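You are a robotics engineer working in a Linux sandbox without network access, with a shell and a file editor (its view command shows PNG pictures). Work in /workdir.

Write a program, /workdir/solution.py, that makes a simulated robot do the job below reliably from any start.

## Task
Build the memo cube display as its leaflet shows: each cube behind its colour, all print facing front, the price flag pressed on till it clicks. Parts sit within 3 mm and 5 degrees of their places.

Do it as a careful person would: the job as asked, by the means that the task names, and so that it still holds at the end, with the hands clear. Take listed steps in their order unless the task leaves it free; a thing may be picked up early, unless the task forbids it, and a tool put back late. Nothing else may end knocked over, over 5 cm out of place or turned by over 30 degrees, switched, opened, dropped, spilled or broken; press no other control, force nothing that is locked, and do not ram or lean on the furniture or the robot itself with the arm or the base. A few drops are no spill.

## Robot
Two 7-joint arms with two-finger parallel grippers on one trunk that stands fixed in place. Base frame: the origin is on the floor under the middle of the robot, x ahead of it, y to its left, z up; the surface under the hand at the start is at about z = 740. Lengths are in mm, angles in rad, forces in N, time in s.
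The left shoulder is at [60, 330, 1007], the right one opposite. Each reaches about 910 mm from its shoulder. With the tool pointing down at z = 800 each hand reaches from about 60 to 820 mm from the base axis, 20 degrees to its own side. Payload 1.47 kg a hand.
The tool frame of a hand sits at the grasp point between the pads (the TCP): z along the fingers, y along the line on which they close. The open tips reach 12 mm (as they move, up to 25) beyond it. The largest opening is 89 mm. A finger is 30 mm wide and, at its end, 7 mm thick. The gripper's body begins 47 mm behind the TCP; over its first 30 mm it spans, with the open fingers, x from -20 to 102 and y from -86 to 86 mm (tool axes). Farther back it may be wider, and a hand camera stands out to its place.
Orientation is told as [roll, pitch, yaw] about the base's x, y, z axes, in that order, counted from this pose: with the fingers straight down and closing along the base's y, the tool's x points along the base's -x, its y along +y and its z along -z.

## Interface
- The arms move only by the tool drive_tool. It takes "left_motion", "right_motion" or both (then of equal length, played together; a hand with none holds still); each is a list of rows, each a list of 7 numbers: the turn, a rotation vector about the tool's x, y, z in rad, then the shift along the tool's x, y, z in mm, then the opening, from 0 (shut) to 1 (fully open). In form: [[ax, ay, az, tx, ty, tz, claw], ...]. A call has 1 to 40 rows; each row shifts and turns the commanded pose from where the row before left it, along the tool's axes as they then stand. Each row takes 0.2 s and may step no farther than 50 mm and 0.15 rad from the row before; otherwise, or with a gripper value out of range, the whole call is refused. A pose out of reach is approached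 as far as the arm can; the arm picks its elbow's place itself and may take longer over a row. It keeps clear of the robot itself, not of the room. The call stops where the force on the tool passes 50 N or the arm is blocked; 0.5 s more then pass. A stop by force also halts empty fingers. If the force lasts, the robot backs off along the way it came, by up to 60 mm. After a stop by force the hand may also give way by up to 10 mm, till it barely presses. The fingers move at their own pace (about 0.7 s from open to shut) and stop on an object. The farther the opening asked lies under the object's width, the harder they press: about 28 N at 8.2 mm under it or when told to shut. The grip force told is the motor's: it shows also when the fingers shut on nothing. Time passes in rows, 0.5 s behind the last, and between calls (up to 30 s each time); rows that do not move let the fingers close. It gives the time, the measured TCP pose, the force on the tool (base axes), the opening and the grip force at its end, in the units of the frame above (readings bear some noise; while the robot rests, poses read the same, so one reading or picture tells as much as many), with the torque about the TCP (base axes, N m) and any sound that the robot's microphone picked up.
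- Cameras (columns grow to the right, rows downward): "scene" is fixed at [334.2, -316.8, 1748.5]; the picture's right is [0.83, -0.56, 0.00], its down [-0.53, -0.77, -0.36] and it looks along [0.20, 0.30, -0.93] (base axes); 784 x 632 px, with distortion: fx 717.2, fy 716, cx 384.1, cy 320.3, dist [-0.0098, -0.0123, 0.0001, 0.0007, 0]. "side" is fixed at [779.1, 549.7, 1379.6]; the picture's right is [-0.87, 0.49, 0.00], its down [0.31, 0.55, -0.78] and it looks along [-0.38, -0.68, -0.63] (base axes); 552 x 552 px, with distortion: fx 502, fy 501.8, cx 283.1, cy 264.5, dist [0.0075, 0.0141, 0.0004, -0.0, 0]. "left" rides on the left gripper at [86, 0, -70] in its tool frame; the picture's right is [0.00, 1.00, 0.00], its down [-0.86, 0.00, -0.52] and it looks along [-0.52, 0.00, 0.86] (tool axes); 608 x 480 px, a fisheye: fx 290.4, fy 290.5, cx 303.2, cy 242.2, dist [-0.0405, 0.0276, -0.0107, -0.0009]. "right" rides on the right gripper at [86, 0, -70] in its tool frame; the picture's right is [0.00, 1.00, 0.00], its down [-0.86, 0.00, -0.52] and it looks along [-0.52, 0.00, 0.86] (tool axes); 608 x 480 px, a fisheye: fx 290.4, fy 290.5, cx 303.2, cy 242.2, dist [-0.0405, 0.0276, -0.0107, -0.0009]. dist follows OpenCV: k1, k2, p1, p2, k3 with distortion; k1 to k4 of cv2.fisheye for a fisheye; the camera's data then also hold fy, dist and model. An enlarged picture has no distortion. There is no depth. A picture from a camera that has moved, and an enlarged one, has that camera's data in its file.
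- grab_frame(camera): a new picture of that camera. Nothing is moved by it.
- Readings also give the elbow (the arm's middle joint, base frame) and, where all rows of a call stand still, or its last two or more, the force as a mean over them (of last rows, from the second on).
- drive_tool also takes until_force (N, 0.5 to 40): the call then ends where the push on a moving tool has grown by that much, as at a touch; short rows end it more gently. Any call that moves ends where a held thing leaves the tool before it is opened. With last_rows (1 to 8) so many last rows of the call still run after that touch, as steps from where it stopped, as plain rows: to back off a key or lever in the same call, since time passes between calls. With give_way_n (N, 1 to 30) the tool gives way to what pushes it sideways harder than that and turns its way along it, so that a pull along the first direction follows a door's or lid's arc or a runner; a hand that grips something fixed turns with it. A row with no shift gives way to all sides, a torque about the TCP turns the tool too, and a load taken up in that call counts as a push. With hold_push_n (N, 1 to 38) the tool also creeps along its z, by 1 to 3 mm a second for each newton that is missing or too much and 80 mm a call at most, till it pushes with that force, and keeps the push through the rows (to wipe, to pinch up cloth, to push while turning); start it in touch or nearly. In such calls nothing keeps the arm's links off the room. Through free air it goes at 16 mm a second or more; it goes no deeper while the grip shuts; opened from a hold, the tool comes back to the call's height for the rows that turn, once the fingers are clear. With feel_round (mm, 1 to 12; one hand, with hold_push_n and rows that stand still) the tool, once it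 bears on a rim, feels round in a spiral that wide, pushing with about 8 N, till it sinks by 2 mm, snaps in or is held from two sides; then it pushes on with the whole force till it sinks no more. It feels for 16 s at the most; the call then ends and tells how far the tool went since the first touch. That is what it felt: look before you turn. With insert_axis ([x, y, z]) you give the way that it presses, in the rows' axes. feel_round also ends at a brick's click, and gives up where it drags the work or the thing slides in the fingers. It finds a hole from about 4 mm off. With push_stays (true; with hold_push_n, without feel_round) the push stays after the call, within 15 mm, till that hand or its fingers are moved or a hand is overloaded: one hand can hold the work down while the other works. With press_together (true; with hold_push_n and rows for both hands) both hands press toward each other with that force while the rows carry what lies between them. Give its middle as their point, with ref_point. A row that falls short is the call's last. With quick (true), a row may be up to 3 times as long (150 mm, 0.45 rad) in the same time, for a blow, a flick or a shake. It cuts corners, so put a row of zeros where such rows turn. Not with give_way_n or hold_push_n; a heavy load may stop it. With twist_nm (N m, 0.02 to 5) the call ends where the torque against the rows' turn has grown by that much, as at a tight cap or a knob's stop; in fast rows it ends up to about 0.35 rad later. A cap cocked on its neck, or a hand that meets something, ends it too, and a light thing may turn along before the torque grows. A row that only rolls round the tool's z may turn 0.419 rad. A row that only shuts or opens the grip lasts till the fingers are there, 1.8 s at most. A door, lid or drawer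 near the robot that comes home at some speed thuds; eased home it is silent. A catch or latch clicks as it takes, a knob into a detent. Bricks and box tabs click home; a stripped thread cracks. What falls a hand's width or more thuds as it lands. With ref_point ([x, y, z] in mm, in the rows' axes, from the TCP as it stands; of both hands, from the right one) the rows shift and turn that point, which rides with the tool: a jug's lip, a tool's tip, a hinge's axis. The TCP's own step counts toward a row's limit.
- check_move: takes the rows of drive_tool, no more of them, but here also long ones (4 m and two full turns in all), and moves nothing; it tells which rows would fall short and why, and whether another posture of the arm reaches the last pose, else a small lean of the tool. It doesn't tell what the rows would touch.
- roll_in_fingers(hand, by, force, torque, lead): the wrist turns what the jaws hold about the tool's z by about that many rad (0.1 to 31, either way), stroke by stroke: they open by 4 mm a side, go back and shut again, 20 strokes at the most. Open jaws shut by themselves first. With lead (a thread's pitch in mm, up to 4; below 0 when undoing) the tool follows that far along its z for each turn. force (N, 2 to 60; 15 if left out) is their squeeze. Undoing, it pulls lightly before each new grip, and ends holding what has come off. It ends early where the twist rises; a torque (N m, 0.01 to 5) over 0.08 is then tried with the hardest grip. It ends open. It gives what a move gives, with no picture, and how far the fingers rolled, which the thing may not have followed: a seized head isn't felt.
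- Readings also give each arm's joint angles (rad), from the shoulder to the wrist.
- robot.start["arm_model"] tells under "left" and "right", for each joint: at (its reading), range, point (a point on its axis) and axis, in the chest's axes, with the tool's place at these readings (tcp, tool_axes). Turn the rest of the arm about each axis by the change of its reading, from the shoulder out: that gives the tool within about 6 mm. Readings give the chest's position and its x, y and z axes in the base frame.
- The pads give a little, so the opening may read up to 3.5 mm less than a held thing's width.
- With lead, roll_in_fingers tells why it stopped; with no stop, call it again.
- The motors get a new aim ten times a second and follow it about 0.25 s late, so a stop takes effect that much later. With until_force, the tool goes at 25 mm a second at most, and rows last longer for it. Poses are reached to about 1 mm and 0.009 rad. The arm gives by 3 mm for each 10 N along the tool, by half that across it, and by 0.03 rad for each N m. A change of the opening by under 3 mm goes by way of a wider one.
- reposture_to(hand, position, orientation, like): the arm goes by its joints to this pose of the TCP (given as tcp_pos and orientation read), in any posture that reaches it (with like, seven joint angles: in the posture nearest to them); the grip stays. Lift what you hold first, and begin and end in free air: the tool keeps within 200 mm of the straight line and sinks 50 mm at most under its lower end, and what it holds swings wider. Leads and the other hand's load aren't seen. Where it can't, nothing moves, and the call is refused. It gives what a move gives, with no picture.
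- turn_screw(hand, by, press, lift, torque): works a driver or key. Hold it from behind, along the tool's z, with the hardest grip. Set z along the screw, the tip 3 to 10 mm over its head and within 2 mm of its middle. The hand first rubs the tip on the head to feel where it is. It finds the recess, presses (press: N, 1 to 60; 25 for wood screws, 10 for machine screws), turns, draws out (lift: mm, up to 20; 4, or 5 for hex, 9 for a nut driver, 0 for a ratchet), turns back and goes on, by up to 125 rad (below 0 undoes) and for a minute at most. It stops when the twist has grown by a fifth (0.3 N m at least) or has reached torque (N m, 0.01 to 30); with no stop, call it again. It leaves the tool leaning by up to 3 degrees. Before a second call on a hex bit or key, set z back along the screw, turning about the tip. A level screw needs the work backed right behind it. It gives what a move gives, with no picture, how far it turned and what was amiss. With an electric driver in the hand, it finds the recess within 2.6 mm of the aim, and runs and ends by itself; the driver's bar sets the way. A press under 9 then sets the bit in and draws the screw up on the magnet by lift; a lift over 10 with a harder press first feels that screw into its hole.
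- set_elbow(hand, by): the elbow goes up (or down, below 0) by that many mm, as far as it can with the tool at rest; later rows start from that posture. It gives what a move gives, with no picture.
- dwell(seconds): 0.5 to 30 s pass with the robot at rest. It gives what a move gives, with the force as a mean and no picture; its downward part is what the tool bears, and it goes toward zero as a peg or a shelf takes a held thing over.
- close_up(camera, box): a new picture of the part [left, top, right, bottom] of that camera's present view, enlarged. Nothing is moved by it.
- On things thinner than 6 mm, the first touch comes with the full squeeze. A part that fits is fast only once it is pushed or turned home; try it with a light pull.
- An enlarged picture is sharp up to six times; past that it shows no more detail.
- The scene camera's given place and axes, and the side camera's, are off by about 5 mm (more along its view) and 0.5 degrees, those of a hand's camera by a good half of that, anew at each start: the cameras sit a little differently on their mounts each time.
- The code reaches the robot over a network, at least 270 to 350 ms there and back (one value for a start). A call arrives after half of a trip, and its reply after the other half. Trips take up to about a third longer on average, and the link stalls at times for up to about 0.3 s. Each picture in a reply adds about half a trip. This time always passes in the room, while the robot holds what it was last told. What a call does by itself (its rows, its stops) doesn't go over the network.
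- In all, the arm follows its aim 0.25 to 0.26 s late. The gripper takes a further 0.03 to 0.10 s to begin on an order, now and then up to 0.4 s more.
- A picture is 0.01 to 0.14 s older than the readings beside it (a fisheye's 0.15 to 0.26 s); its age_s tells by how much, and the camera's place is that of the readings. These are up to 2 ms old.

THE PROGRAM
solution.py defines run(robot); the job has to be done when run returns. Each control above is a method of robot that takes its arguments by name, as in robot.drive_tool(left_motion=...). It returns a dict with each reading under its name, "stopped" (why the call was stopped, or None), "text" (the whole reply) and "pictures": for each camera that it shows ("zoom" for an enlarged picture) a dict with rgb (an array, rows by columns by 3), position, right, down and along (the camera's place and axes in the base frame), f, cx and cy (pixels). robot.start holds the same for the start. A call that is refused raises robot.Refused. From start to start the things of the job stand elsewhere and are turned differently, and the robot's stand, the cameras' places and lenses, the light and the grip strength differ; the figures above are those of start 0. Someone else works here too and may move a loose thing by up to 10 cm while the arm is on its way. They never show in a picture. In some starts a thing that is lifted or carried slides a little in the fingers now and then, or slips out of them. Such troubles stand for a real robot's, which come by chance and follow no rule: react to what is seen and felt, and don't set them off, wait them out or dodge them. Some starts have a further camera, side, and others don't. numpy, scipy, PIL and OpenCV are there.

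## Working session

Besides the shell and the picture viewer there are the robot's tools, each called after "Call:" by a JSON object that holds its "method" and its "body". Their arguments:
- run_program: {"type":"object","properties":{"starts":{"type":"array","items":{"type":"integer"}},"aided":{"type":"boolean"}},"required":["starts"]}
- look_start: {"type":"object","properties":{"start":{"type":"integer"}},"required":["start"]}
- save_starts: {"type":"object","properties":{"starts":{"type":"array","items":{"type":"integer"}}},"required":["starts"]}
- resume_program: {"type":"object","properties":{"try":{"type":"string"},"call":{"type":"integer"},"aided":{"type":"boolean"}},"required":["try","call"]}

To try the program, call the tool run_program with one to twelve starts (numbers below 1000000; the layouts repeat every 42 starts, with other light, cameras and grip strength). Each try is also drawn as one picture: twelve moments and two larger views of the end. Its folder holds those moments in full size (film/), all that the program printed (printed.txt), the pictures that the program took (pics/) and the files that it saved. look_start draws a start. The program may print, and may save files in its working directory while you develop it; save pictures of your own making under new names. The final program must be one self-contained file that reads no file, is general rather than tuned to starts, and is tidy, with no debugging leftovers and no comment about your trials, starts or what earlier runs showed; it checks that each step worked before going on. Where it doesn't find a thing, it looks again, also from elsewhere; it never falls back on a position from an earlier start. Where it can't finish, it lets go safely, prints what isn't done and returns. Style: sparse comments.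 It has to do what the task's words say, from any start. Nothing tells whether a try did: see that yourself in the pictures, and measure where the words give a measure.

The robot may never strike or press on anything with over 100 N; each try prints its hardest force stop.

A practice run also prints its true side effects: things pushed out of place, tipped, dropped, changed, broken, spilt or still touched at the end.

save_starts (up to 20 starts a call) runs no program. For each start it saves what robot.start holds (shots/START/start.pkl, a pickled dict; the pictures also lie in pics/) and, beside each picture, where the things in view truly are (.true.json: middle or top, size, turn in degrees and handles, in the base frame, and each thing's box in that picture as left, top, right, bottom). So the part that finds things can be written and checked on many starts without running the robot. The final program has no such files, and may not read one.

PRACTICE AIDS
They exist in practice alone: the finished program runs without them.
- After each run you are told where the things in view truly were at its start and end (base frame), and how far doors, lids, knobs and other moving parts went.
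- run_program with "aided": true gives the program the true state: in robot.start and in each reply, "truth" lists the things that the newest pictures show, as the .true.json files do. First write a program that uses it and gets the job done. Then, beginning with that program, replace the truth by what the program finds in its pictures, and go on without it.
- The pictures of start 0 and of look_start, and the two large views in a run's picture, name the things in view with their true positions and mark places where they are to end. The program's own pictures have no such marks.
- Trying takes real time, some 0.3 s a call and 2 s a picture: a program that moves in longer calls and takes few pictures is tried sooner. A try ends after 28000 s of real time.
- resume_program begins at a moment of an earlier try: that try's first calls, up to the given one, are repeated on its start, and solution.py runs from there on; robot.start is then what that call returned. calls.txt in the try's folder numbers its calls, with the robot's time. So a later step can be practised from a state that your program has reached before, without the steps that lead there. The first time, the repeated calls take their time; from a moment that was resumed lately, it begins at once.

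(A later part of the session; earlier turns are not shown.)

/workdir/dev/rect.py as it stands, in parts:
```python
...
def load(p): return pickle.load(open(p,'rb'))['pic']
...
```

View /workdir/out/a.png

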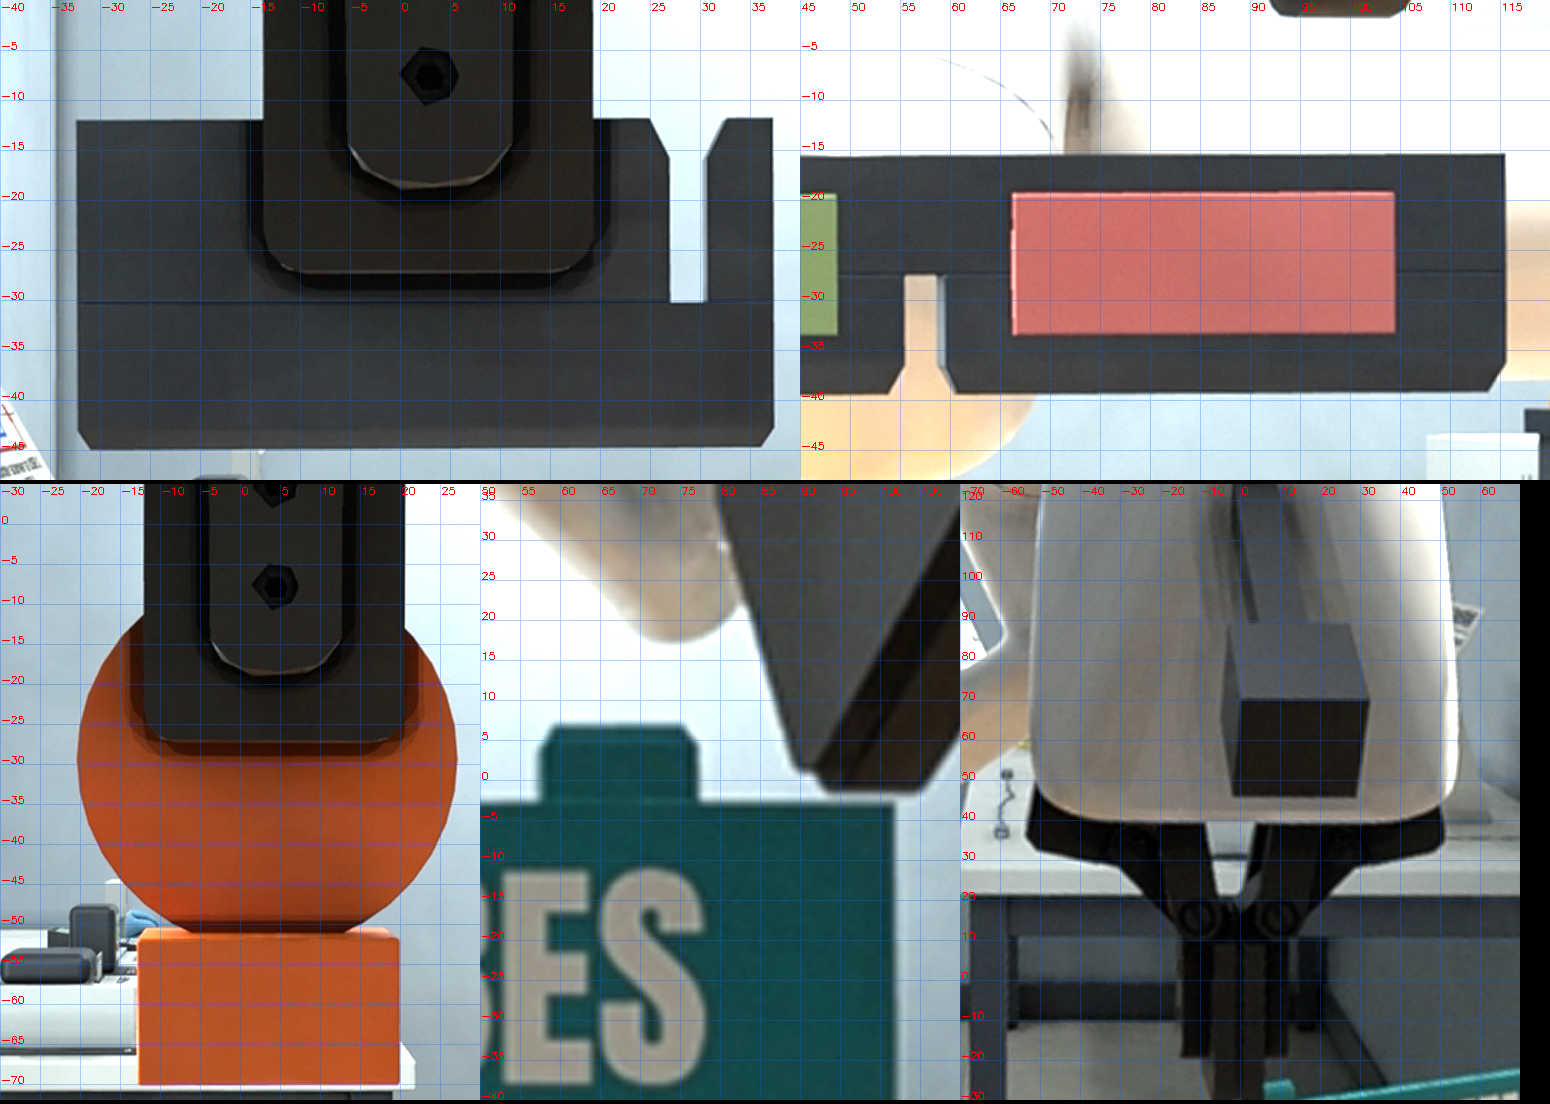

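```bash
cd /workdir; mkdir -p src; cat > src/10_geom.py <<'E'
"""Builds the memo cube display: dividers, fence, cubes, header board, price flag."""
import itertools

import cv2
import numpy as np
from scipy.spatial import ConvexHull
from scipy.spatial.transform import Rotation

PI = np.pi
UP = np.array([0.0, 0.0, 1.0])


# ---------------------------------------------------------------- poses

def pose(at=(0, 0, 0), turn=(0, 0, 0)):
    T = np.eye(4)
    T[:3, :3] = Rotation.from_rotvec(turn).as_matrix()
    T[:3, 3] = at
    return T


def shift(x=0.0, y=0.0, z=0.0):
    return pose((x, y, z))


def turn(x=0.0, y=0.0, z=0.0):
    return pose(turn=(x, y, z))


def inv(T):
    out = np.eye(4)
    out[:3, :3] = T[:3, :3].T
    out[:3, 3] = -T[:3, :3].T @ T[:3, 3]
    return out


def apply(T, points):
    return np.asarray(points, float) @ T[:3, :3].T + T[:3, 3]


def rotvec(T):
    return Rotation.from_matrix(T[:3, :3]).as_rotvec()


def yaw_of(T):
    return np.arctan2(T[1, 0], T[0, 0])


def norm(v):
    return np.linalg.norm(v, axis=-1)


def unit(v):
    return v / np.maximum(norm(v), 1e-9)[..., None]


def wrap(angle):
    return (angle + PI) % (2 * PI) - PI


def apart(A, B):
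    """Distance and angle between two poses."""
    D = inv(A) @ B
    return norm(D[:3, 3]), norm(rotvec(D))


# ---------------------------------------------------------------- shapes

def box(x0, x1, y0, y1, z0, z1):
    return np.array(list(itertools.product((x0, x1), (y0, y1), (z0, z1))), float)


def slab(outline, half=1.5):
    """A plate in the x-z plane; a third number gives a corner's own half thickness."""
    return np.array([(p[0], side * (p[2] if len(p) > 2 else half), p[1])
                     for p in outline for side in (-1, 1)], float)


class Shape:
    """A union of convex pieces, with sample points on its edges and faces."""

    def __init__(self, name, pieces, colour=None, step=2.0):
        self.name, self.pieces, self.colour = name, pieces, colour
        self.corners = np.vstack(pieces)
        self.low, self.high = self.corners.min(0), self.corners.max(0)
        self.middle = (self.low + self.high) / 2
        hulls = [ConvexHull(p) for p in pieces]
        planes = [np.unique(h.equations.round(6), axis=0) for h in hulls]
        self.planes = np.vstack(planes)
        self.first = np.cumsum([0] + [len(p) for p in planes[:-1]])
        edges = np.vstack([self._edge_samples(h, step) for h in hulls])
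        edges = edges[(self.depths(edges[:, :3]) < 0.1).sum(1) == 1]
        self.points, self.tangents, self.normal_a, self.normal_b = np.split(edges, 4, axis=1)
        self.sharp = (self.normal_a * self.normal_b).sum(1) < 0.6
        faces = np.vstack([self._face_samples(h, 2.5 * step) for h in hulls])
        faces = faces[self.depths(faces[:, :3] + 0.2 * faces[:, 3:]).min(1) > 0]
        self.skin, self.skin_normals = faces[:, :3], faces[:, 3:]

    @staticmethod
    def _edge_samples(hull, step):
        rows = []
        for i, corners in enumerate(hull.simplices):
            for k, j in enumerate(hull.neighbors[i]):
                a, b = hull.equations[i, :3], hull.equations[j, :3]
                if j > i and a @ b < 0.999:
                    p, q = hull.points[np.delete(corners, k)]
                    n = max(1, round(norm(q - p) / step))
                    rows += [[*(p + (q - p) * (m + 0.5) / n), *unit(q - p), *a, *b] for m in range(n)]
        return np.array(rows)

    @staticmethod
    def _face_samples(hull, step):
        rows, rng = [], np.random.default_rng(0)
        for corners, plane in zip(hull.points[hull.simplices], hull.equations):
            area = norm(np.cross(corners[1] - corners[0], corners[2] - corners[0])) / 2
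            for weights in rng.dirichlet((1, 1, 1), int(area / step ** 2 + rng.random())):
                rows.append([*(weights @ corners), *plane[:3]])
        return np.array(rows).reshape(-1, 6)

    def depths(self, points):
        """How far each point lies outside each piece (negative inside)."""
        return np.maximum.reduceat(points @ self.planes[:, :3].T + self.planes[:, 3], self.first, axis=1)

    def hides(self, points, eye, grow=-0.05):
        """Which points this shape hides from the eye; both in the shape's frame."""
        normals = self.planes[:, :3].astype(np.float32)
        start = points.astype(np.float32) @ normals.T + np.float32(self.planes[:, 3] - grow)
        change = np.float32(normals @ eye + self.planes[:, 3] - grow) - start
        at = -start / np.where(np.abs(change) < 1e-6, 1e-6, change)
        enter = np.maximum.reduceat(np.where(change < -1e-6, at, 0), self.first, axis=1)
        leave = np.minimum.reduceat(np.where(change < -1e-6, 1, at), self.first, axis=1)
        return (np.maximum(enter, 0) < np.minimum(leave, 1)).any(1)


# Each part's frame: origin under its middle, x to the right and y to the back as seen from its front.
PITCH, FLOOR, RIM = 55.5, 9.0, 35.0
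FENCE_Y, BACK_Y, HEADER_Y, SLOT_Y = -37.5, 16.5, 42.5, (-47.0, 24.0)
TAB_X, HEADER_TOP = 66.0, 115.0


def make_base(pitch=PITCH, floor=FLOOR, rim=RIM, fence_y=FENCE_Y, back_y=BACK_Y, header_y=HEADER_Y,
              s0=SLOT_Y[0], s1=SLOT_Y[1], L=118.5, W=52.5, wall=110.0, groove=114.5, hx=100.5, hw=2.0):
    pieces = [box(-L, L, -W, W, 0, 3), box(-wall, wall, -W, s0, 3, floor),
              box(-wall, wall, s1, header_y - hw, 3, rim), box(-wall, wall, header_y + hw, W, 3, rim)]
    sides = [-wall, -pitch - hw, -pitch + hw, -hw, hw, pitch - hw, pitch + hw, wall]
    for x0, x1 in zip(sides[::2], sides[1::2]):
        pieces += [box(x0, x1, s0, back_y, 3, floor), box(x0, x1, back_y, s1, 3, rim)]
    for side in (-1, 1):
        pieces += [box(side * wall, side * L, -W, fence_y - hw, 3, rim),
                   box(side * wall, side * L, fence_y + hw, W, 3, rim),
                   box(side * groove, side * L, fence_y - hw, fence_y + hw, 3, rim),
                   box(side * hx, side * wall, header_y - hw, header_y + hw, 3, rim)]
    return Shape('base', pieces, 'white', 3.0)


def make_divider():
    """Its x runs from the back end to the notched front end."""
    return Shape('divider', [
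        slab([(-33.7, 0, 0.6), (33.7, 0, 0.6), (35, 2), (35, 15), (-35, 15), (-35, 2)]),
        slab([(-35, 15), (24.5, 15), (24.5, 29), (22.5, 33), (-35, 33)]),
        slab([(28.5, 15), (35, 15), (35, 33), (30.5, 33), (28.5, 29)])], 'dark', 1.5)


def make_fence():
    sides = [-113.5, -PITCH - 2, -PITCH + 2, -2, 2, PITCH - 2, PITCH + 2, 113.5]
    pieces = [box(-113.5, 113.5, -1.5, 1.5, 12, 24)]
    for x0, x1 in zip(sides[::2], sides[1::2]):
        pieces.append(slab([(x0 + 1.6, 0), (x1 - 1.6, 0), (x1, 3), (x1, 12), (x0, 12), (x0, 3)]))
    return Shape('fence', pieces, 'dark')


def make_header():
    return Shape('header', [
        slab([(-98.5, 0, 0.6), (98.5, 0, 0.6), (100, 2), (100, HEADER_TOP), (-100, HEADER_TOP), (-100, 2)]),
        slab([(TAB_X + x, HEADER_TOP + z) for x, z in
              [(-10, 0), (10, 0), (10, 7.5), (8.5, 10), (-8.5, 10), (-10, 7.5)]])], 'teal', 2.5)


def make_flag():
    angles = np.linspace(-1.16, PI + 1.16, 24)
    return Shape('flag', [box(-16, 16, -9, 9, 0, 18),
                          slab([(24 * np.cos(a), 40 + 24 * np.sin(a)) for a in angles])], 'orange', 1.5)


BASE, DIVIDER, FENCE, HEADER, FLAG = make_base(), make_divider(), make_fence(), make_header(), make_flag()
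COLOURS = ('yellow', 'blue', 'green', 'pink')
CUBES = {c: Shape(c + ' cube', [box(-25.5, 25.5, -25.5, 25.5, 0, 50)], c) for c in COLOURS}
E
cat > src/20_view.py <<'E'


# ---------------------------------------------------------------- pictures

class View:
    """A picture with its camera; `mount` corrects the camera's stated place."""

    def __init__(self, picture, camera, mounts):
        self.camera, self.mounts = camera, mounts
        self.rgb = np.asarray(picture['rgb'])
        self.height, self.width = self.rgb.shape[:2]
        self.stated = np.eye(4)
        axes = np.column_stack([picture['right'], picture['down'], picture['along']])
        self.stated[:3, :3] = Rotation.from_matrix(axes).as_matrix()
        self.stated[:3, 3] = picture['position']
        self.focal = np.array([picture['f'], picture.get('fy', picture['f'])], float)
        self.centre = np.array([picture['cx'], picture['cy']], float)
        self.model, self.dist = picture.get('model'), np.array(picture.get('dist', ()), float)
        self.blockers = []
        self._smooth = {}

    @property
    def pose(self):
        return self.stated @ self.mounts.get(self.camera, np.eye(4))

    @property
    def eye(self):
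        return self.pose[:3, 3]

    def pixels(self, local):
        side = np.maximum(norm(local[..., :2]), 1e-9)[..., None]
        if self.model == 'fisheye':
            angle = np.arctan2(side, local[..., 2:])
            flat = local[..., :2] / side * angle * np.polyval([*self.dist[::-1], 1], np.minimum(angle, 1.4) ** 2)
        else:
            flat = local[..., :2] / np.maximum(local[..., 2:], 1e-3)
            if self.model:
                r2 = np.minimum((flat ** 2).sum(-1, keepdims=True), 1.5)
                flat = flat * (1 + self.dist[0] * r2 + self.dist[1] * r2 ** 2)
        return flat * self.focal + self.centre

    def project(self, points):
        return self.pixels(apply(inv(self.pose), points))

    def rays(self, pixels):
        flat = (np.asarray(pixels, float) - self.centre) / self.focal
        size = np.maximum(norm(flat), 1e-9)[..., None]
        ideal = size.copy()
        if self.model:
            terms = [*self.dist[::-1], 1] if self.model == 'fisheye' else [self.dist[1], self.dist[0], 1]
            for _ in range(5):
                ideal = size / np.polyval(terms, np.minimum(ideal, 1.4) ** 2)
        angle = ideal if self.model == 'fisheye' else np.arctan(ideal)
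        return np.concatenate([flat / size * np.sin(angle), np.cos(angle)], -1) @ self.pose[:3, :3].T

    def on_level(self, pixels, z):
        rays = self.rays(pixels)
        return self.eye + rays * ((z - self.eye[2]) / np.minimum(rays[..., 2], -1e-3))[..., None]

    def inside(self, pixels, margin=3):
        ok = ((pixels >= margin) & (pixels < np.array([self.width, self.height]) - 1 - margin)).all(-1)
        if self.model == 'fisheye':
            ok &= norm((pixels - self.centre) / self.focal) < 1.0
        return ok

    def scale(self, point):
        """Pixels to the millimetre at that point."""
        across = self.pose[:3, 0]
        return norm(self.project(point + across) - self.project(point))

    def smooth(self, sigma):
        sigma = round(2 * sigma) / 2
        if sigma not in self._smooth:
            self._smooth[sigma] = cv2.GaussianBlur(np.log(self.rgb.astype(np.float32) + 14), (0, 0), sigma)
        return self._smooth[sigma]

    def sees(self, points, others=()):
        """Which points lie in the picture and are hidden neither by a hand nor by the other things."""
        ok = self.inside(self.project(points))
        for shape, T, grow in self.blockers + [(s, T, -0.05) for s, T in others]:
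            back = inv(T)
            if ok.any():
                ok[ok] = ~shape.hides(apply(back, points[ok]), apply(back, self.eye), grow)
        return ok


def sample(image, pixels):
    flat = np.asarray(pixels, np.float32).reshape(-1, 2)
    rows = -(-len(flat) // 1024)
    grid = np.zeros((rows * 1024, 2), np.float32)
    grid[:len(flat)] = flat
    out = cv2.remap(image, grid.reshape(rows, 1024, 2), None, cv2.INTER_LINEAR, borderMode=cv2.BORDER_REPLICATE)
    return out.reshape(rows * 1024, *image.shape[2:])[:len(flat)].reshape(*np.shape(pixels)[:-1], *image.shape[2:])


class Outline:
    """The edges of a posed shape that one view shows."""

    def __init__(self, view, shape, T, others=()):
        self.view = view
        sight = unit(apply(inv(T), view.eye) - shape.points)
        a, b = (shape.normal_a * sight).sum(1), (shape.normal_b * sight).sum(1)
        rim = a * b <= 0
        ok = (rim | shape.sharp) & (np.maximum(a, b) > 0.02) & (np.abs((shape.tangents * sight).sum(1)) < 0.97)
        ok[ok] = view.sees(apply(T, shape.points[ok]), [(shape, T), *others])
        self.points, self.rim, self.count = shape.points[ok], rim[ok], int(ok.sum())
        world = apply(T, self.points)
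        self.pixels = view.project(world)
        self.along = unit(view.project(world + 0.1 * shape.tangents[ok] @ T[:3, :3].T) - self.pixels)
        self.across = self.along[:, ::-1] * [1, -1]
        outward = view.project(world + 0.1 * (shape.normal_a + shape.normal_b)[ok] @ T[:3, :3].T) - self.pixels
        self.across *= np.where((outward * self.across).sum(1) < 0, -1, 1)[:, None]
        self.scale = view.scale(apply(T, shape.middle))

    def strength(self, offsets, sigma):
        """How strong an edge the picture has at these offsets across each sample."""
        at = self.pixels[:, None] + offsets[:, None] * self.across[:, None]
        image, step = self.view.smooth(sigma), 0.8 * sigma * self.across[:, None]
        slope = sum(sample(image, at + step + t * self.along[:, None]) - sample(image, at - step + t * self.along[:, None])
                    for t in (-2, 0, 2))
        return np.sqrt((slope ** 2).mean(-1)) / 3

    def match(self, reach):
        """For each sample, the offset (px) to the likeliest edge within reach (mm), and its weight."""
        reach = max(reach * self.scale, 2.0)
        offsets = np.arange(-np.ceil(reach) - 1, np.ceil(reach) + 1.1, 0.5)
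        g = self.strength(offsets, 1.0)
        left, mid, right = g[:, :-2], g[:, 1:-1], g[:, 2:]
        merit = np.where((mid >= left) & (mid > right) & (mid > 0.025),
                         mid / (mid + 0.15) * np.exp(-(offsets[1:-1] / reach) ** 2), 0)
        rows, best = np.arange(self.count), merit.argmax(1)
        l, m, r = left[rows, best], mid[rows, best], right[rows, best]
        found = offsets[1:-1][best] + 0.25 * (l - r) / np.minimum(l - 2 * m + r, -1e-6)
        valid = merit[rows, best] > 0
        return np.where(valid, found, 0), valid * m / (m + 0.08)


def nudge(values):
    return pose(values[:3], np.asarray(values[3:]) / 100)
E
cat > dev/build.sh <<'E'
#!/bin/bash
# build.sh [extra]: joins the parts
cd /workdir; cat src/[0-9]*.py > dev/sol.py; cat dev/sol.py $@ > solution.py
E
chmod +x dev/build.sh; dev/build.sh
cat > dev/dv.py <<'E'
import pickle,sys,json,glob,time
from sol import *
np.set_printoptions(precision=2,suppress=True,linewidth=170)
def lv(f,cam,mounts): return View(pickle.load(open(f,'rb'))['pic'],cam,mounts)
def draw(view,things,gain=1.3,sc=1):
    im=np.clip(view.rgb[:,:,::-1]*gain,0,255).astype(np.uint8)
    im=cv2.resize(im,None,fx=sc,fy=sc,interpolation=cv2.INTER_CUBIC if sc>1 else cv2.INTER_AREA)
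    for s,T in things:
        o=Outline(view,s,T,[t for t in things if t[1] is not T])
        for p in o.pixels: cv2.circle(im,tuple(np.round(((p+.5)*sc-.5)*8).astype(int)),6,(0,255,0),-1,cv2.LINE_AA,3)
    return im
def tile(ims,cols,out='out/a.png'):
    H=max(i.shape[0] for i in ims);W=max(i.shape[1] for i in ims)
    ims=[np.pad(i,((0,H-i.shape[0]),(0,W-i.shape[1]),(0,0))) for i in ims]
    while len(ims)%cols: ims.append(np.zeros_like(ims[0]))
    cv2.imwrite(out,np.vstack([np.hstack(ims[i:i+cols]) for i in range(0,len(ims),cols)]))
E
cat > dev/c1.py <<'E'
from dv import *
mounts={}
V=[lv(f'runs/007_start0/cal{i}.pkl','right',mounts) for i in range(6)]+[lv(f'runs/006_start0/{n}.pkl','right',mounts) for n in ('base','base2','base3')]
T=pose((488,-96,740),(0,0,np.radians(104)))
M=np.eye(4)
for reach in (4,4,4,3,3,2,2,1.5,1.5,1,1,0.7,0.7):
    A=[];b=[];W=[];S=[]
    for v in V:
        o=Outline(v,BASE,T); d,w=o.match(reach)
        J=[]
        for k in range(12):
            e=np.zeros(12);e[k]=0.01
            p=v.pixels(apply(inv(v.pose@nudge(e[6:]))@T@nudge(e[:6]),o.points))
            J.append(((p-o.pixels)*o.across).sum(1)/0.01)
        A.append(np.array(J).T);b.append(d);W.append(w);S.append(np.full(len(d),o.scale))
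    n=[len(x) for x in b]
    A,b,W,S=np.vstack(A),np.hstack(b),np.hstack(W),np.hstack(S)
    x=np.zeros(12)
    for it in range(6):
        r=b-A@x; w=W/(1+(r/(0.3*reach*S))**2)**2
        x=np.linalg.solve((A.T*w)@A+np.diag([0,0,0,1e6,1e6,0]+[1e-2]*6),(A.T*w)@b)
    T=T@nudge(x[:6]); M=M@nudge(x[6:]); mounts['right']=M
    print(reach,T[:3,3],np.degrees(yaw_of(T)).round(3),M[:3,3],np.degrees(rotvec(M)),[round(float(np.median(np.abs(q))),2) for q in np.split(r,np.cumsum(n)[:-1])])
pickle.dump((T,M),open('out/cal0.pkl','wb'))
tile([draw(v,[(BASE,T)],1.1) for v in V[:6]],3)
E
time python3 dev/c1.py
```

```text
4 [487.91 -97.33 739.58] 104.004 [ 0.25 -0.65  1.31] [ 0.12 -0.06 -0.08] [0.71, 0.77, 0.54, 1.06, 0.4, 0.78, 0.3, 0.41, 0.79]
4 [487.86 -97.47 739.95] 104.065 [ 0.25 -0.48  0.81] [ 0.15 -0.06 -0.16] [0.71, 0.72, 0.46, 0.91, 0.37, 1.03, 0.27, 0.4, 1.03]
4 [487.85 -97.48 740.02] 104.067 [ 0.25 -0.44  0.73] [ 0.15 -0.07 -0.16] [0.74, 0.71, 0.47, 0.93, 0.37, 1.03, 0.28, 0.42, 1.1]
3 [487.83 -97.48 739.81] 104.085 [ 0.25 -0.6   0.87] [ 0.13 -0.07 -0.18] [0.68, 0.66, 0.41, 0.87, 0.36, 1.02, 0.26, 0.4, 0.98]
3 [487.83 -97.48 739.76] 104.085 [ 0.24 -0.66  0.92] [ 0.12 -0.06 -0.18] [0.66, 0.67, 0.4, 0.86, 0.36, 1.0, 0.28, 0.4, 0.96]
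2 [487.82 -97.49 739.58] 104.111 [ 0.25 -0.75  1.04] [ 0.1  -0.07 -0.21] [0.54, 0.6, 0.42, 0.76, 0.36, 0.93, 0.33, 0.42, 0.84]
2 [487.83 -97.49 739.53] 104.107 [ 0.24 -0.79  1.1 ] [ 0.1  -0.07 -0.2 ] [0.53, 0.6, 0.43, 0.75, 0.36, 0.93, 0.33, 0.42, 0.82]
1.5 [487.84 -97.5  739.54] 104.123 [ 0.25 -0.74  1.1 ] [ 0.1  -0.07 -0.22] [0.49, 0.54, 0.46, 0.67, 0.35, 0.8, 0.37, 0.41, 0.77]
1.5 [487.85 -97.5  739.51] 104.116 [ 0.25 -0.76  1.13] [ 0.1  -0.07 -0.21] [0.48, 0.53, 0.46, 0.65, 0.35, 0.76, 0.36, 0.41, 0.74]
1 [487.87 -97.51 739.68] 104.135 [ 0.27 -0.57  1.03] [ 0.12 -0.07 -0.22] [0.47, 0.52, 0.46, 0.58, 0.32, 0.74, 0.4, 0.36, 0.74]
1 [487.88 -97.52 739.68] 104.116 [ 0.29 -0.59  1.05] [ 0.11 -0.08 -0.21] [0.46, 0.54, 0.46, 0.57, 0.31, 0.75, 0.41, 0.35, 0.71]
0.7 [487.9  -97.53 739.87] 104.123 [ 0.33 -0.43  0.93] [ 0.12 -0.08 -0.21] [0.45, 0.45, 0.32, 0.53, 0.3, 0.63, 0.46, 0.29, 0.71]
0.7 [487.91 -97.53 739.87] 104.093 [ 0.37 -0.44  0.96] [ 0.11 -0.09 -0.18] [0.44, 0.46, 0.32, 0.5, 0.31, 0.62, 0.48, 0.28, 0.69]
real	0m1.332s
user	0m1.422s
sys	0m0.135s
```

View /workdir/out/a.png

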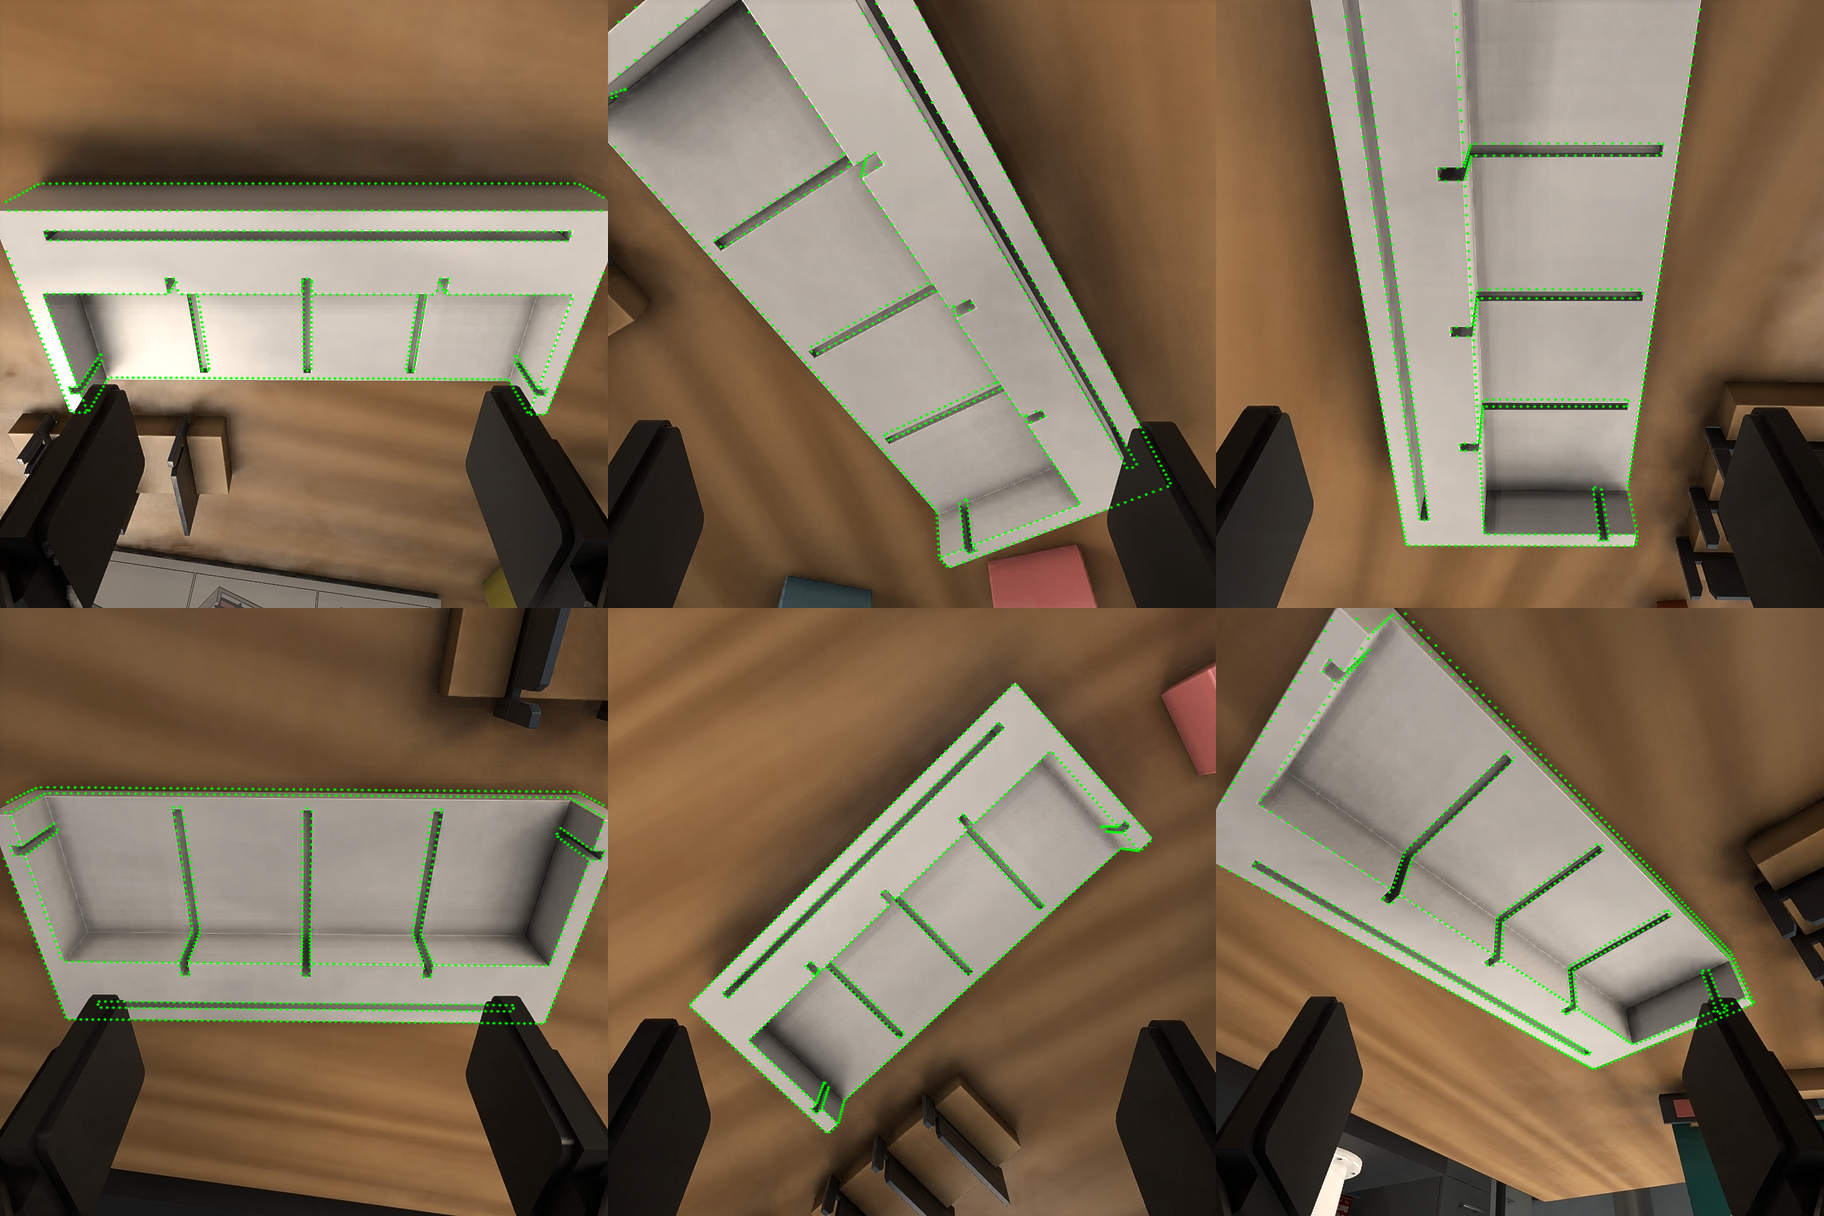

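```bash
cd /workdir; python3 - <<'E'
import re
s=open('src/20_view.py').read()
s=s.replace("""            self._smooth[sigma] = cv2.GaussianBlur(np.log(self.rgb.astype(np.float32) + 14), (0, 0), sigma)
""","""            self._smooth[sigma] = cv2.GaussianBlur(self.rgb.astype(np.float32), (0, 0), sigma)
""")
s=s.replace("""        return np.sqrt((slope ** 2).mean(-1)) / 3
""","""        level = sample(self.view.smooth(5), self.pixels).mean(-1) + 20
        return np.sqrt((slope ** 2).mean(-1)) / (3 * level[:, None])
""")
open('src/20_view.py','w').write(s)
E
dev/build.sh
cat > dev/c2.py <<'E'
from dv import *
import copy
def dims(shape,V,Ts,fixed,sym=(0,),reaches=(2,2,1.5,1.5,1,1,0.8,0.8),make=None):
    vals=[sorted(set(np.round(np.abs(shape.corners[:,a]) if a in sym else shape.corners[:,a],2))) for a in range(3)]
    P=[(a,v) for a in range(3) for v in vals[a] if (a,v) not in fixed]
    off=np.zeros(len(P)); orig=shape.points.copy()
    def basis(pts):
        B=np.zeros((len(P),len(pts),3))
        for k,(a,v) in enumerate(P):
            c=pts[:,a]
            B[k,:,a]=(np.abs(np.abs(c)-v)<1e-3)*np.sign(c) if a in sym else (np.abs(c-v)<1e-3)
        return B
    for reach in reaches:
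        A=[];b=[];W=[];S=[]
        for i,v in enumerate(V):
            T=Ts[i]; o=Outline(v,shape,T); B=basis(o.points); pts=o.points+np.tensordot(off,B,1)
            o.pixels=v.project(apply(T,pts)); d,w=o.match(reach)
            J=np.zeros((len(d),6*len(V)+len(P)))
            for k in range(6):
                e=np.zeros(6);e[k]=0.01
                J[:,6*i+k]=((v.project(apply(T@nudge(e),pts))-o.pixels)*o.across).sum(1)/0.01
            for k in range(len(P)):
                J[:,6*len(V)+k]=((v.project(apply(T,pts+0.01*B[k]))-o.pixels)*o.across).sum(1)/0.01
            A.append(J);b.append(d);W.append(w);S.append(np.full(len(d),o.scale))
        n=[len(x) for x in b]
        A,b,W,S=np.vstack(A),np.hstack(b),np.hstack(W),np.hstack(S)
        x=np.zeros(A.shape[1])
        for it in range(6):
            r=b-A@x; w=W/(1+(r/(0.4*reach*S))**2)**2
            x=np.linalg.solve((A.T*w)@A+np.eye(len(x))*0.5,(A.T*w)@b)
        for i in range(len(V)): Ts[i]=Ts[i]@nudge(x[6*i:6*i+6])
        off+=x[6*len(V):]
    print([round(float(np.median(np.abs(q))),2) for q in np.split(r,np.cumsum(n)[:-1])])
    print([('xyz'[a],float(v),round(float(v+o),2)) for (a,v),o in zip(P,off)])
    return Ts
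if __name__=='__main__':
    T,M=pickle.load(open('out/cal0.pkl','rb')); mounts={'right':M}
    V=[lv(f'runs/007_start0/cal{i}.pkl','right',mounts) for i in range(6)]+[lv(f'runs/006_start0/{n}.pkl','right',mounts) for n in ('base','base2','base3')]
    Ts=dims(BASE,V,[T.copy() for v in V],[(0,118.5),(1,52.5),(2,35)])
    for t in Ts: print(t[:3,3],np.degrees(rotvec(t@inv(T))))
E
python3 dev/c2.py
```

```text
[0.11, 0.1, 0.12, 0.11, 0.1, 0.11, 0.1, 0.11, 0.1]
[('x', 2.0, 1.97), ('x', 53.5, 53.59), ('x', 57.5, 57.56), ('x', 100.5, 100.51), ('x', 110.0, 109.84), ('x', 114.5, 114.21), ('y', -52.5, -52.0), ('y', -47.0, -46.7), ('y', -39.5, -39.49), ('y', -35.5, -35.56), ('y', 16.5, 16.6), ('y', 24.0, 24.0), ('y', 40.5, 40.43), ('y', 44.5, 44.4), ('z', 0.0, 2.85), ('z', 3.0, 3.0), ('z', 9.0, 10.98)]
[487.87 -97.86 740.17] [ 0.07 -0.01  0.04]
[487.77 -97.4  740.19] [-0.03 -0.05 -0.  ]
[487.83 -97.52 739.89] [ 0.   -0.17  0.02]
[487.83 -97.71 739.64] [ 0.02 -0.07 -0.01]
[487.86 -97.3  740.27] [ 0.07 -0.01  0.01]
[487.68 -97.08 739.78] [ 0.05 -0.06 -0.01]
[487.98 -97.45 740.13] [0.1  0.02 0.04]
[487.93 -97.55 740.04] [ 0.04 -0.05 -0.03]
[487.94 -97.31 739.48] [ 0.02 -0.04 -0.02]
```

```bash
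cd /workdir; cat > dev/truth.py <<'E'
import json,glob,numpy as np
def truth(s):
    T={}
    for f in glob.glob(f'/workdir/shots/{s}/pics/*.true.json'):
        for t in json.load(open(f))['things']: T[(t['name'],tuple(t['centre']))]=t
    return list(T.values())
E
python3 - <<'E'
import sys; sys.path.insert(0,'/workdir/dev')
from truth import *
seen={}
for s in range(46):
    T=truth(s)
    for t in T: seen.setdefault(t['name'],(t['size'],t['foot_top_z']))
    cubes=[t for t in T if t['name']=='memo cube']
    out=[]
    for c in cubes:
        for t in T:
            if t is c or t['name'] in('divider','display base','divider holder'): continue
            d=np.hypot(*(np.array(t['centre'])-c['centre'])[:2])
            if d<(85 if t['name'] in('memo cube','marker cap','price flag') else 115): out.append(f"{t['name'][:6]}:{d:.0f}")
    L=[(t['name'][:9],t['centre'],t['yaw']) for t in T if 'leaflet' in t['name']]
    D=[t for t in T if t['name']=='divider']
    print(s,' '.join(out),L,'div',[tuple(int(v) for v in d['centre'][:2]) for d in D][:3:2],{d['yaw'] for d in D},{t['tilt'] for t in T if t['name'] in('divider','front fence')})
print(seen)
E
```

```text
0 marker:61 nib ho:89 [] div [(621, -138), (639, -216)] {-77.0} {0}
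1 ink ca:95 [] div [(647, -79), (686, -149)] {-61.0} {0}
2 nib ho:110 ink ca:73 [] div [(648, -120), (661, -198)] {-80.0} {0}
3 nib ho:100 [] div [(554, 54), (555, -26)] {-89.0} {0}
4 nib ho:82 [] div [(705, 8), (715, -71)] {-83.0} {0}
5 memo c:84 nib ho:108 memo c:84 [] div [(666, -58), (667, -138)] {-89.0} {0}
6  [] div [(616, -25), (656, -95)] {-60.0} {0}
7 memo c:74 nib ho:71 ink ca:93 memo c:74 marker:68 nib ho:70 [] div [(636, 104), (645, 24)] {-84.0} {0}
8 nib ho:107 [] div [(679, 22), (702, -55)] {-73.0} {0}
9  [] div [(722, -14), (737, -93)] {-79.0} {0}
10 nib ho:105 [] div [(673, -73), (697, -150)] {-73.0} {0}
11 nib ho:93 ink ca:107 [] div [(626, -123), (628, -203)] {-88.0} {0}
12  [] div [(678, 22), (662, -56)] {-102.0} {0}
13  [] div [(666, -79), (669, -159)] {-88.0} {0}
14  [] div [(699, -83), (677, -160)] {-106.0} {0}
15  [] div [(694, 38), (643, -24)] {-129.0} {0}
16 memo c:84 marker:82 memo c:84 [] div [(690, -118), (655, -190)] {-115.0} {0}
17 ink ca:84 [] div [(650, -105), (669, -183)] {-76.0} {0}
18 nib ho:100 price :74 [] div [(668, -169), (668, -249)] {-90.0} {0}
19 ink ca:75 marker:83 [] div [(651, -112), (675, -189)] {-73.0} {0}
20 nib ho:108 [] div [(724, -68), (685, -137)] {-119.0} {0}
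21 nib ho:98 ink ca:101 [] div [(712, -119), (707, -199)] {-93.0} {0}
22  [] div [(645, -18), (629, -96)] {-102.0} {0}
23 ink ca:92 [] div [(660, 4), (678, -74)] {-77.0} {0}
24 nib ho:91 ink ca:82 [] div [(713, -15), (717, -94)] {-87.0} {0}
25  [] div [(710, 39), (672, -32)] {-119.0} {0}
26 nib ho:89 [] div [(694, 3), (711, -75)] {-77.0} {0}
27 ink ca:78 [] div [(644, -43), (650, -123)] {-85.0} {0}
28 nib ho:87 ink ca:115 [] div [(677, 9), (661, -69)] {-101.0} {0}
29 memo c:81 memo c:81 nib ho:75 [] div [(746, -39), (728, -117)] {-103.0} {0}
30  [] div [(711, -37), (722, -116)] {-82.0} {0}
31 ink ca:96 [] div [(648, 23), (673, -53)] {-72.0} {0}
32 ink ca:92 nib ho:70 [] div [(640, 68), (606, -5)] {-116.0} {0}
33 nib ho:110 [] div [(670, -17), (690, -95)] {-75.0} {0}
34 marker:78 nib ho:69 [] div [(724, -75), (697, -151)] {-110.0} {0}
35 nib ho:110 [] div [(637, -124), (632, -204)] {-94.0} {0}
36  [] div [(733, 87), (700, 14)] {-114.0} {0}
37 memo c:81 memo c:81 [] div [(647, -3), (680, -75)] {-66.0} {0}
38 memo c:82 memo c:82 [] div [(669, -157), (678, -237)] {-84.0} {0}
39  [] div [(688, 36), (696, -44)] {-84.0} {0}
40 nib ho:105 [] div [(730, -15), (719, -94)] {-98.0} {0}
41 nib ho:71 [] div [(683, -48), (698, -126)] {-79.0} {0}
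42 marker:61 nib ho:89 [] div [(621, -138), (639, -216)] {-77.0} {0}
43  [] div [(647, -79), (686, -149)] {-61.0} {0}
44 nib ho:110 [] div [(648, -119), (661, -198)] {-80.0} {0}
45 nib ho:100 [] div [(554, 54), (555, -26)] {-89.0} {0}
{'display base': ([237.0, 105.0, 35.0], [740.0, 775.0]), 'divider': ([3.0, 70.0, 33.0], [746.0, 779.0]), 'front fence': ([227.0, 3.0, 24.0], [746.0, 770.0]), 'header board': ([200.0, 3.0, 125.0], [746.0, 871.0]), 'memo cube': ([51.0, 51.0, 50.0], [740.0, 790.0]), 'price flag': ([48.0, 18.0, 64.0], [740.0, 804.0]), 'marker cap': ([23.0, 22.0, 32.0], [740.0, 772.0]), 'board holder': ([170.0, 85.0, 18.0], [740.0, 758.0]), 'nib holder': ([24.0, 24.0, 53.0], [740.0, 793.0]), 'divider holder': ([125.0, 55.0, 16.0], [740.0, 756.0]), 'ink cartridge': ([13.0, 13.0, 115.0], [746.0, 861.0]), 'marker block': ([200.0, 80.0, 34.0], [740.0, 774.0])}
```

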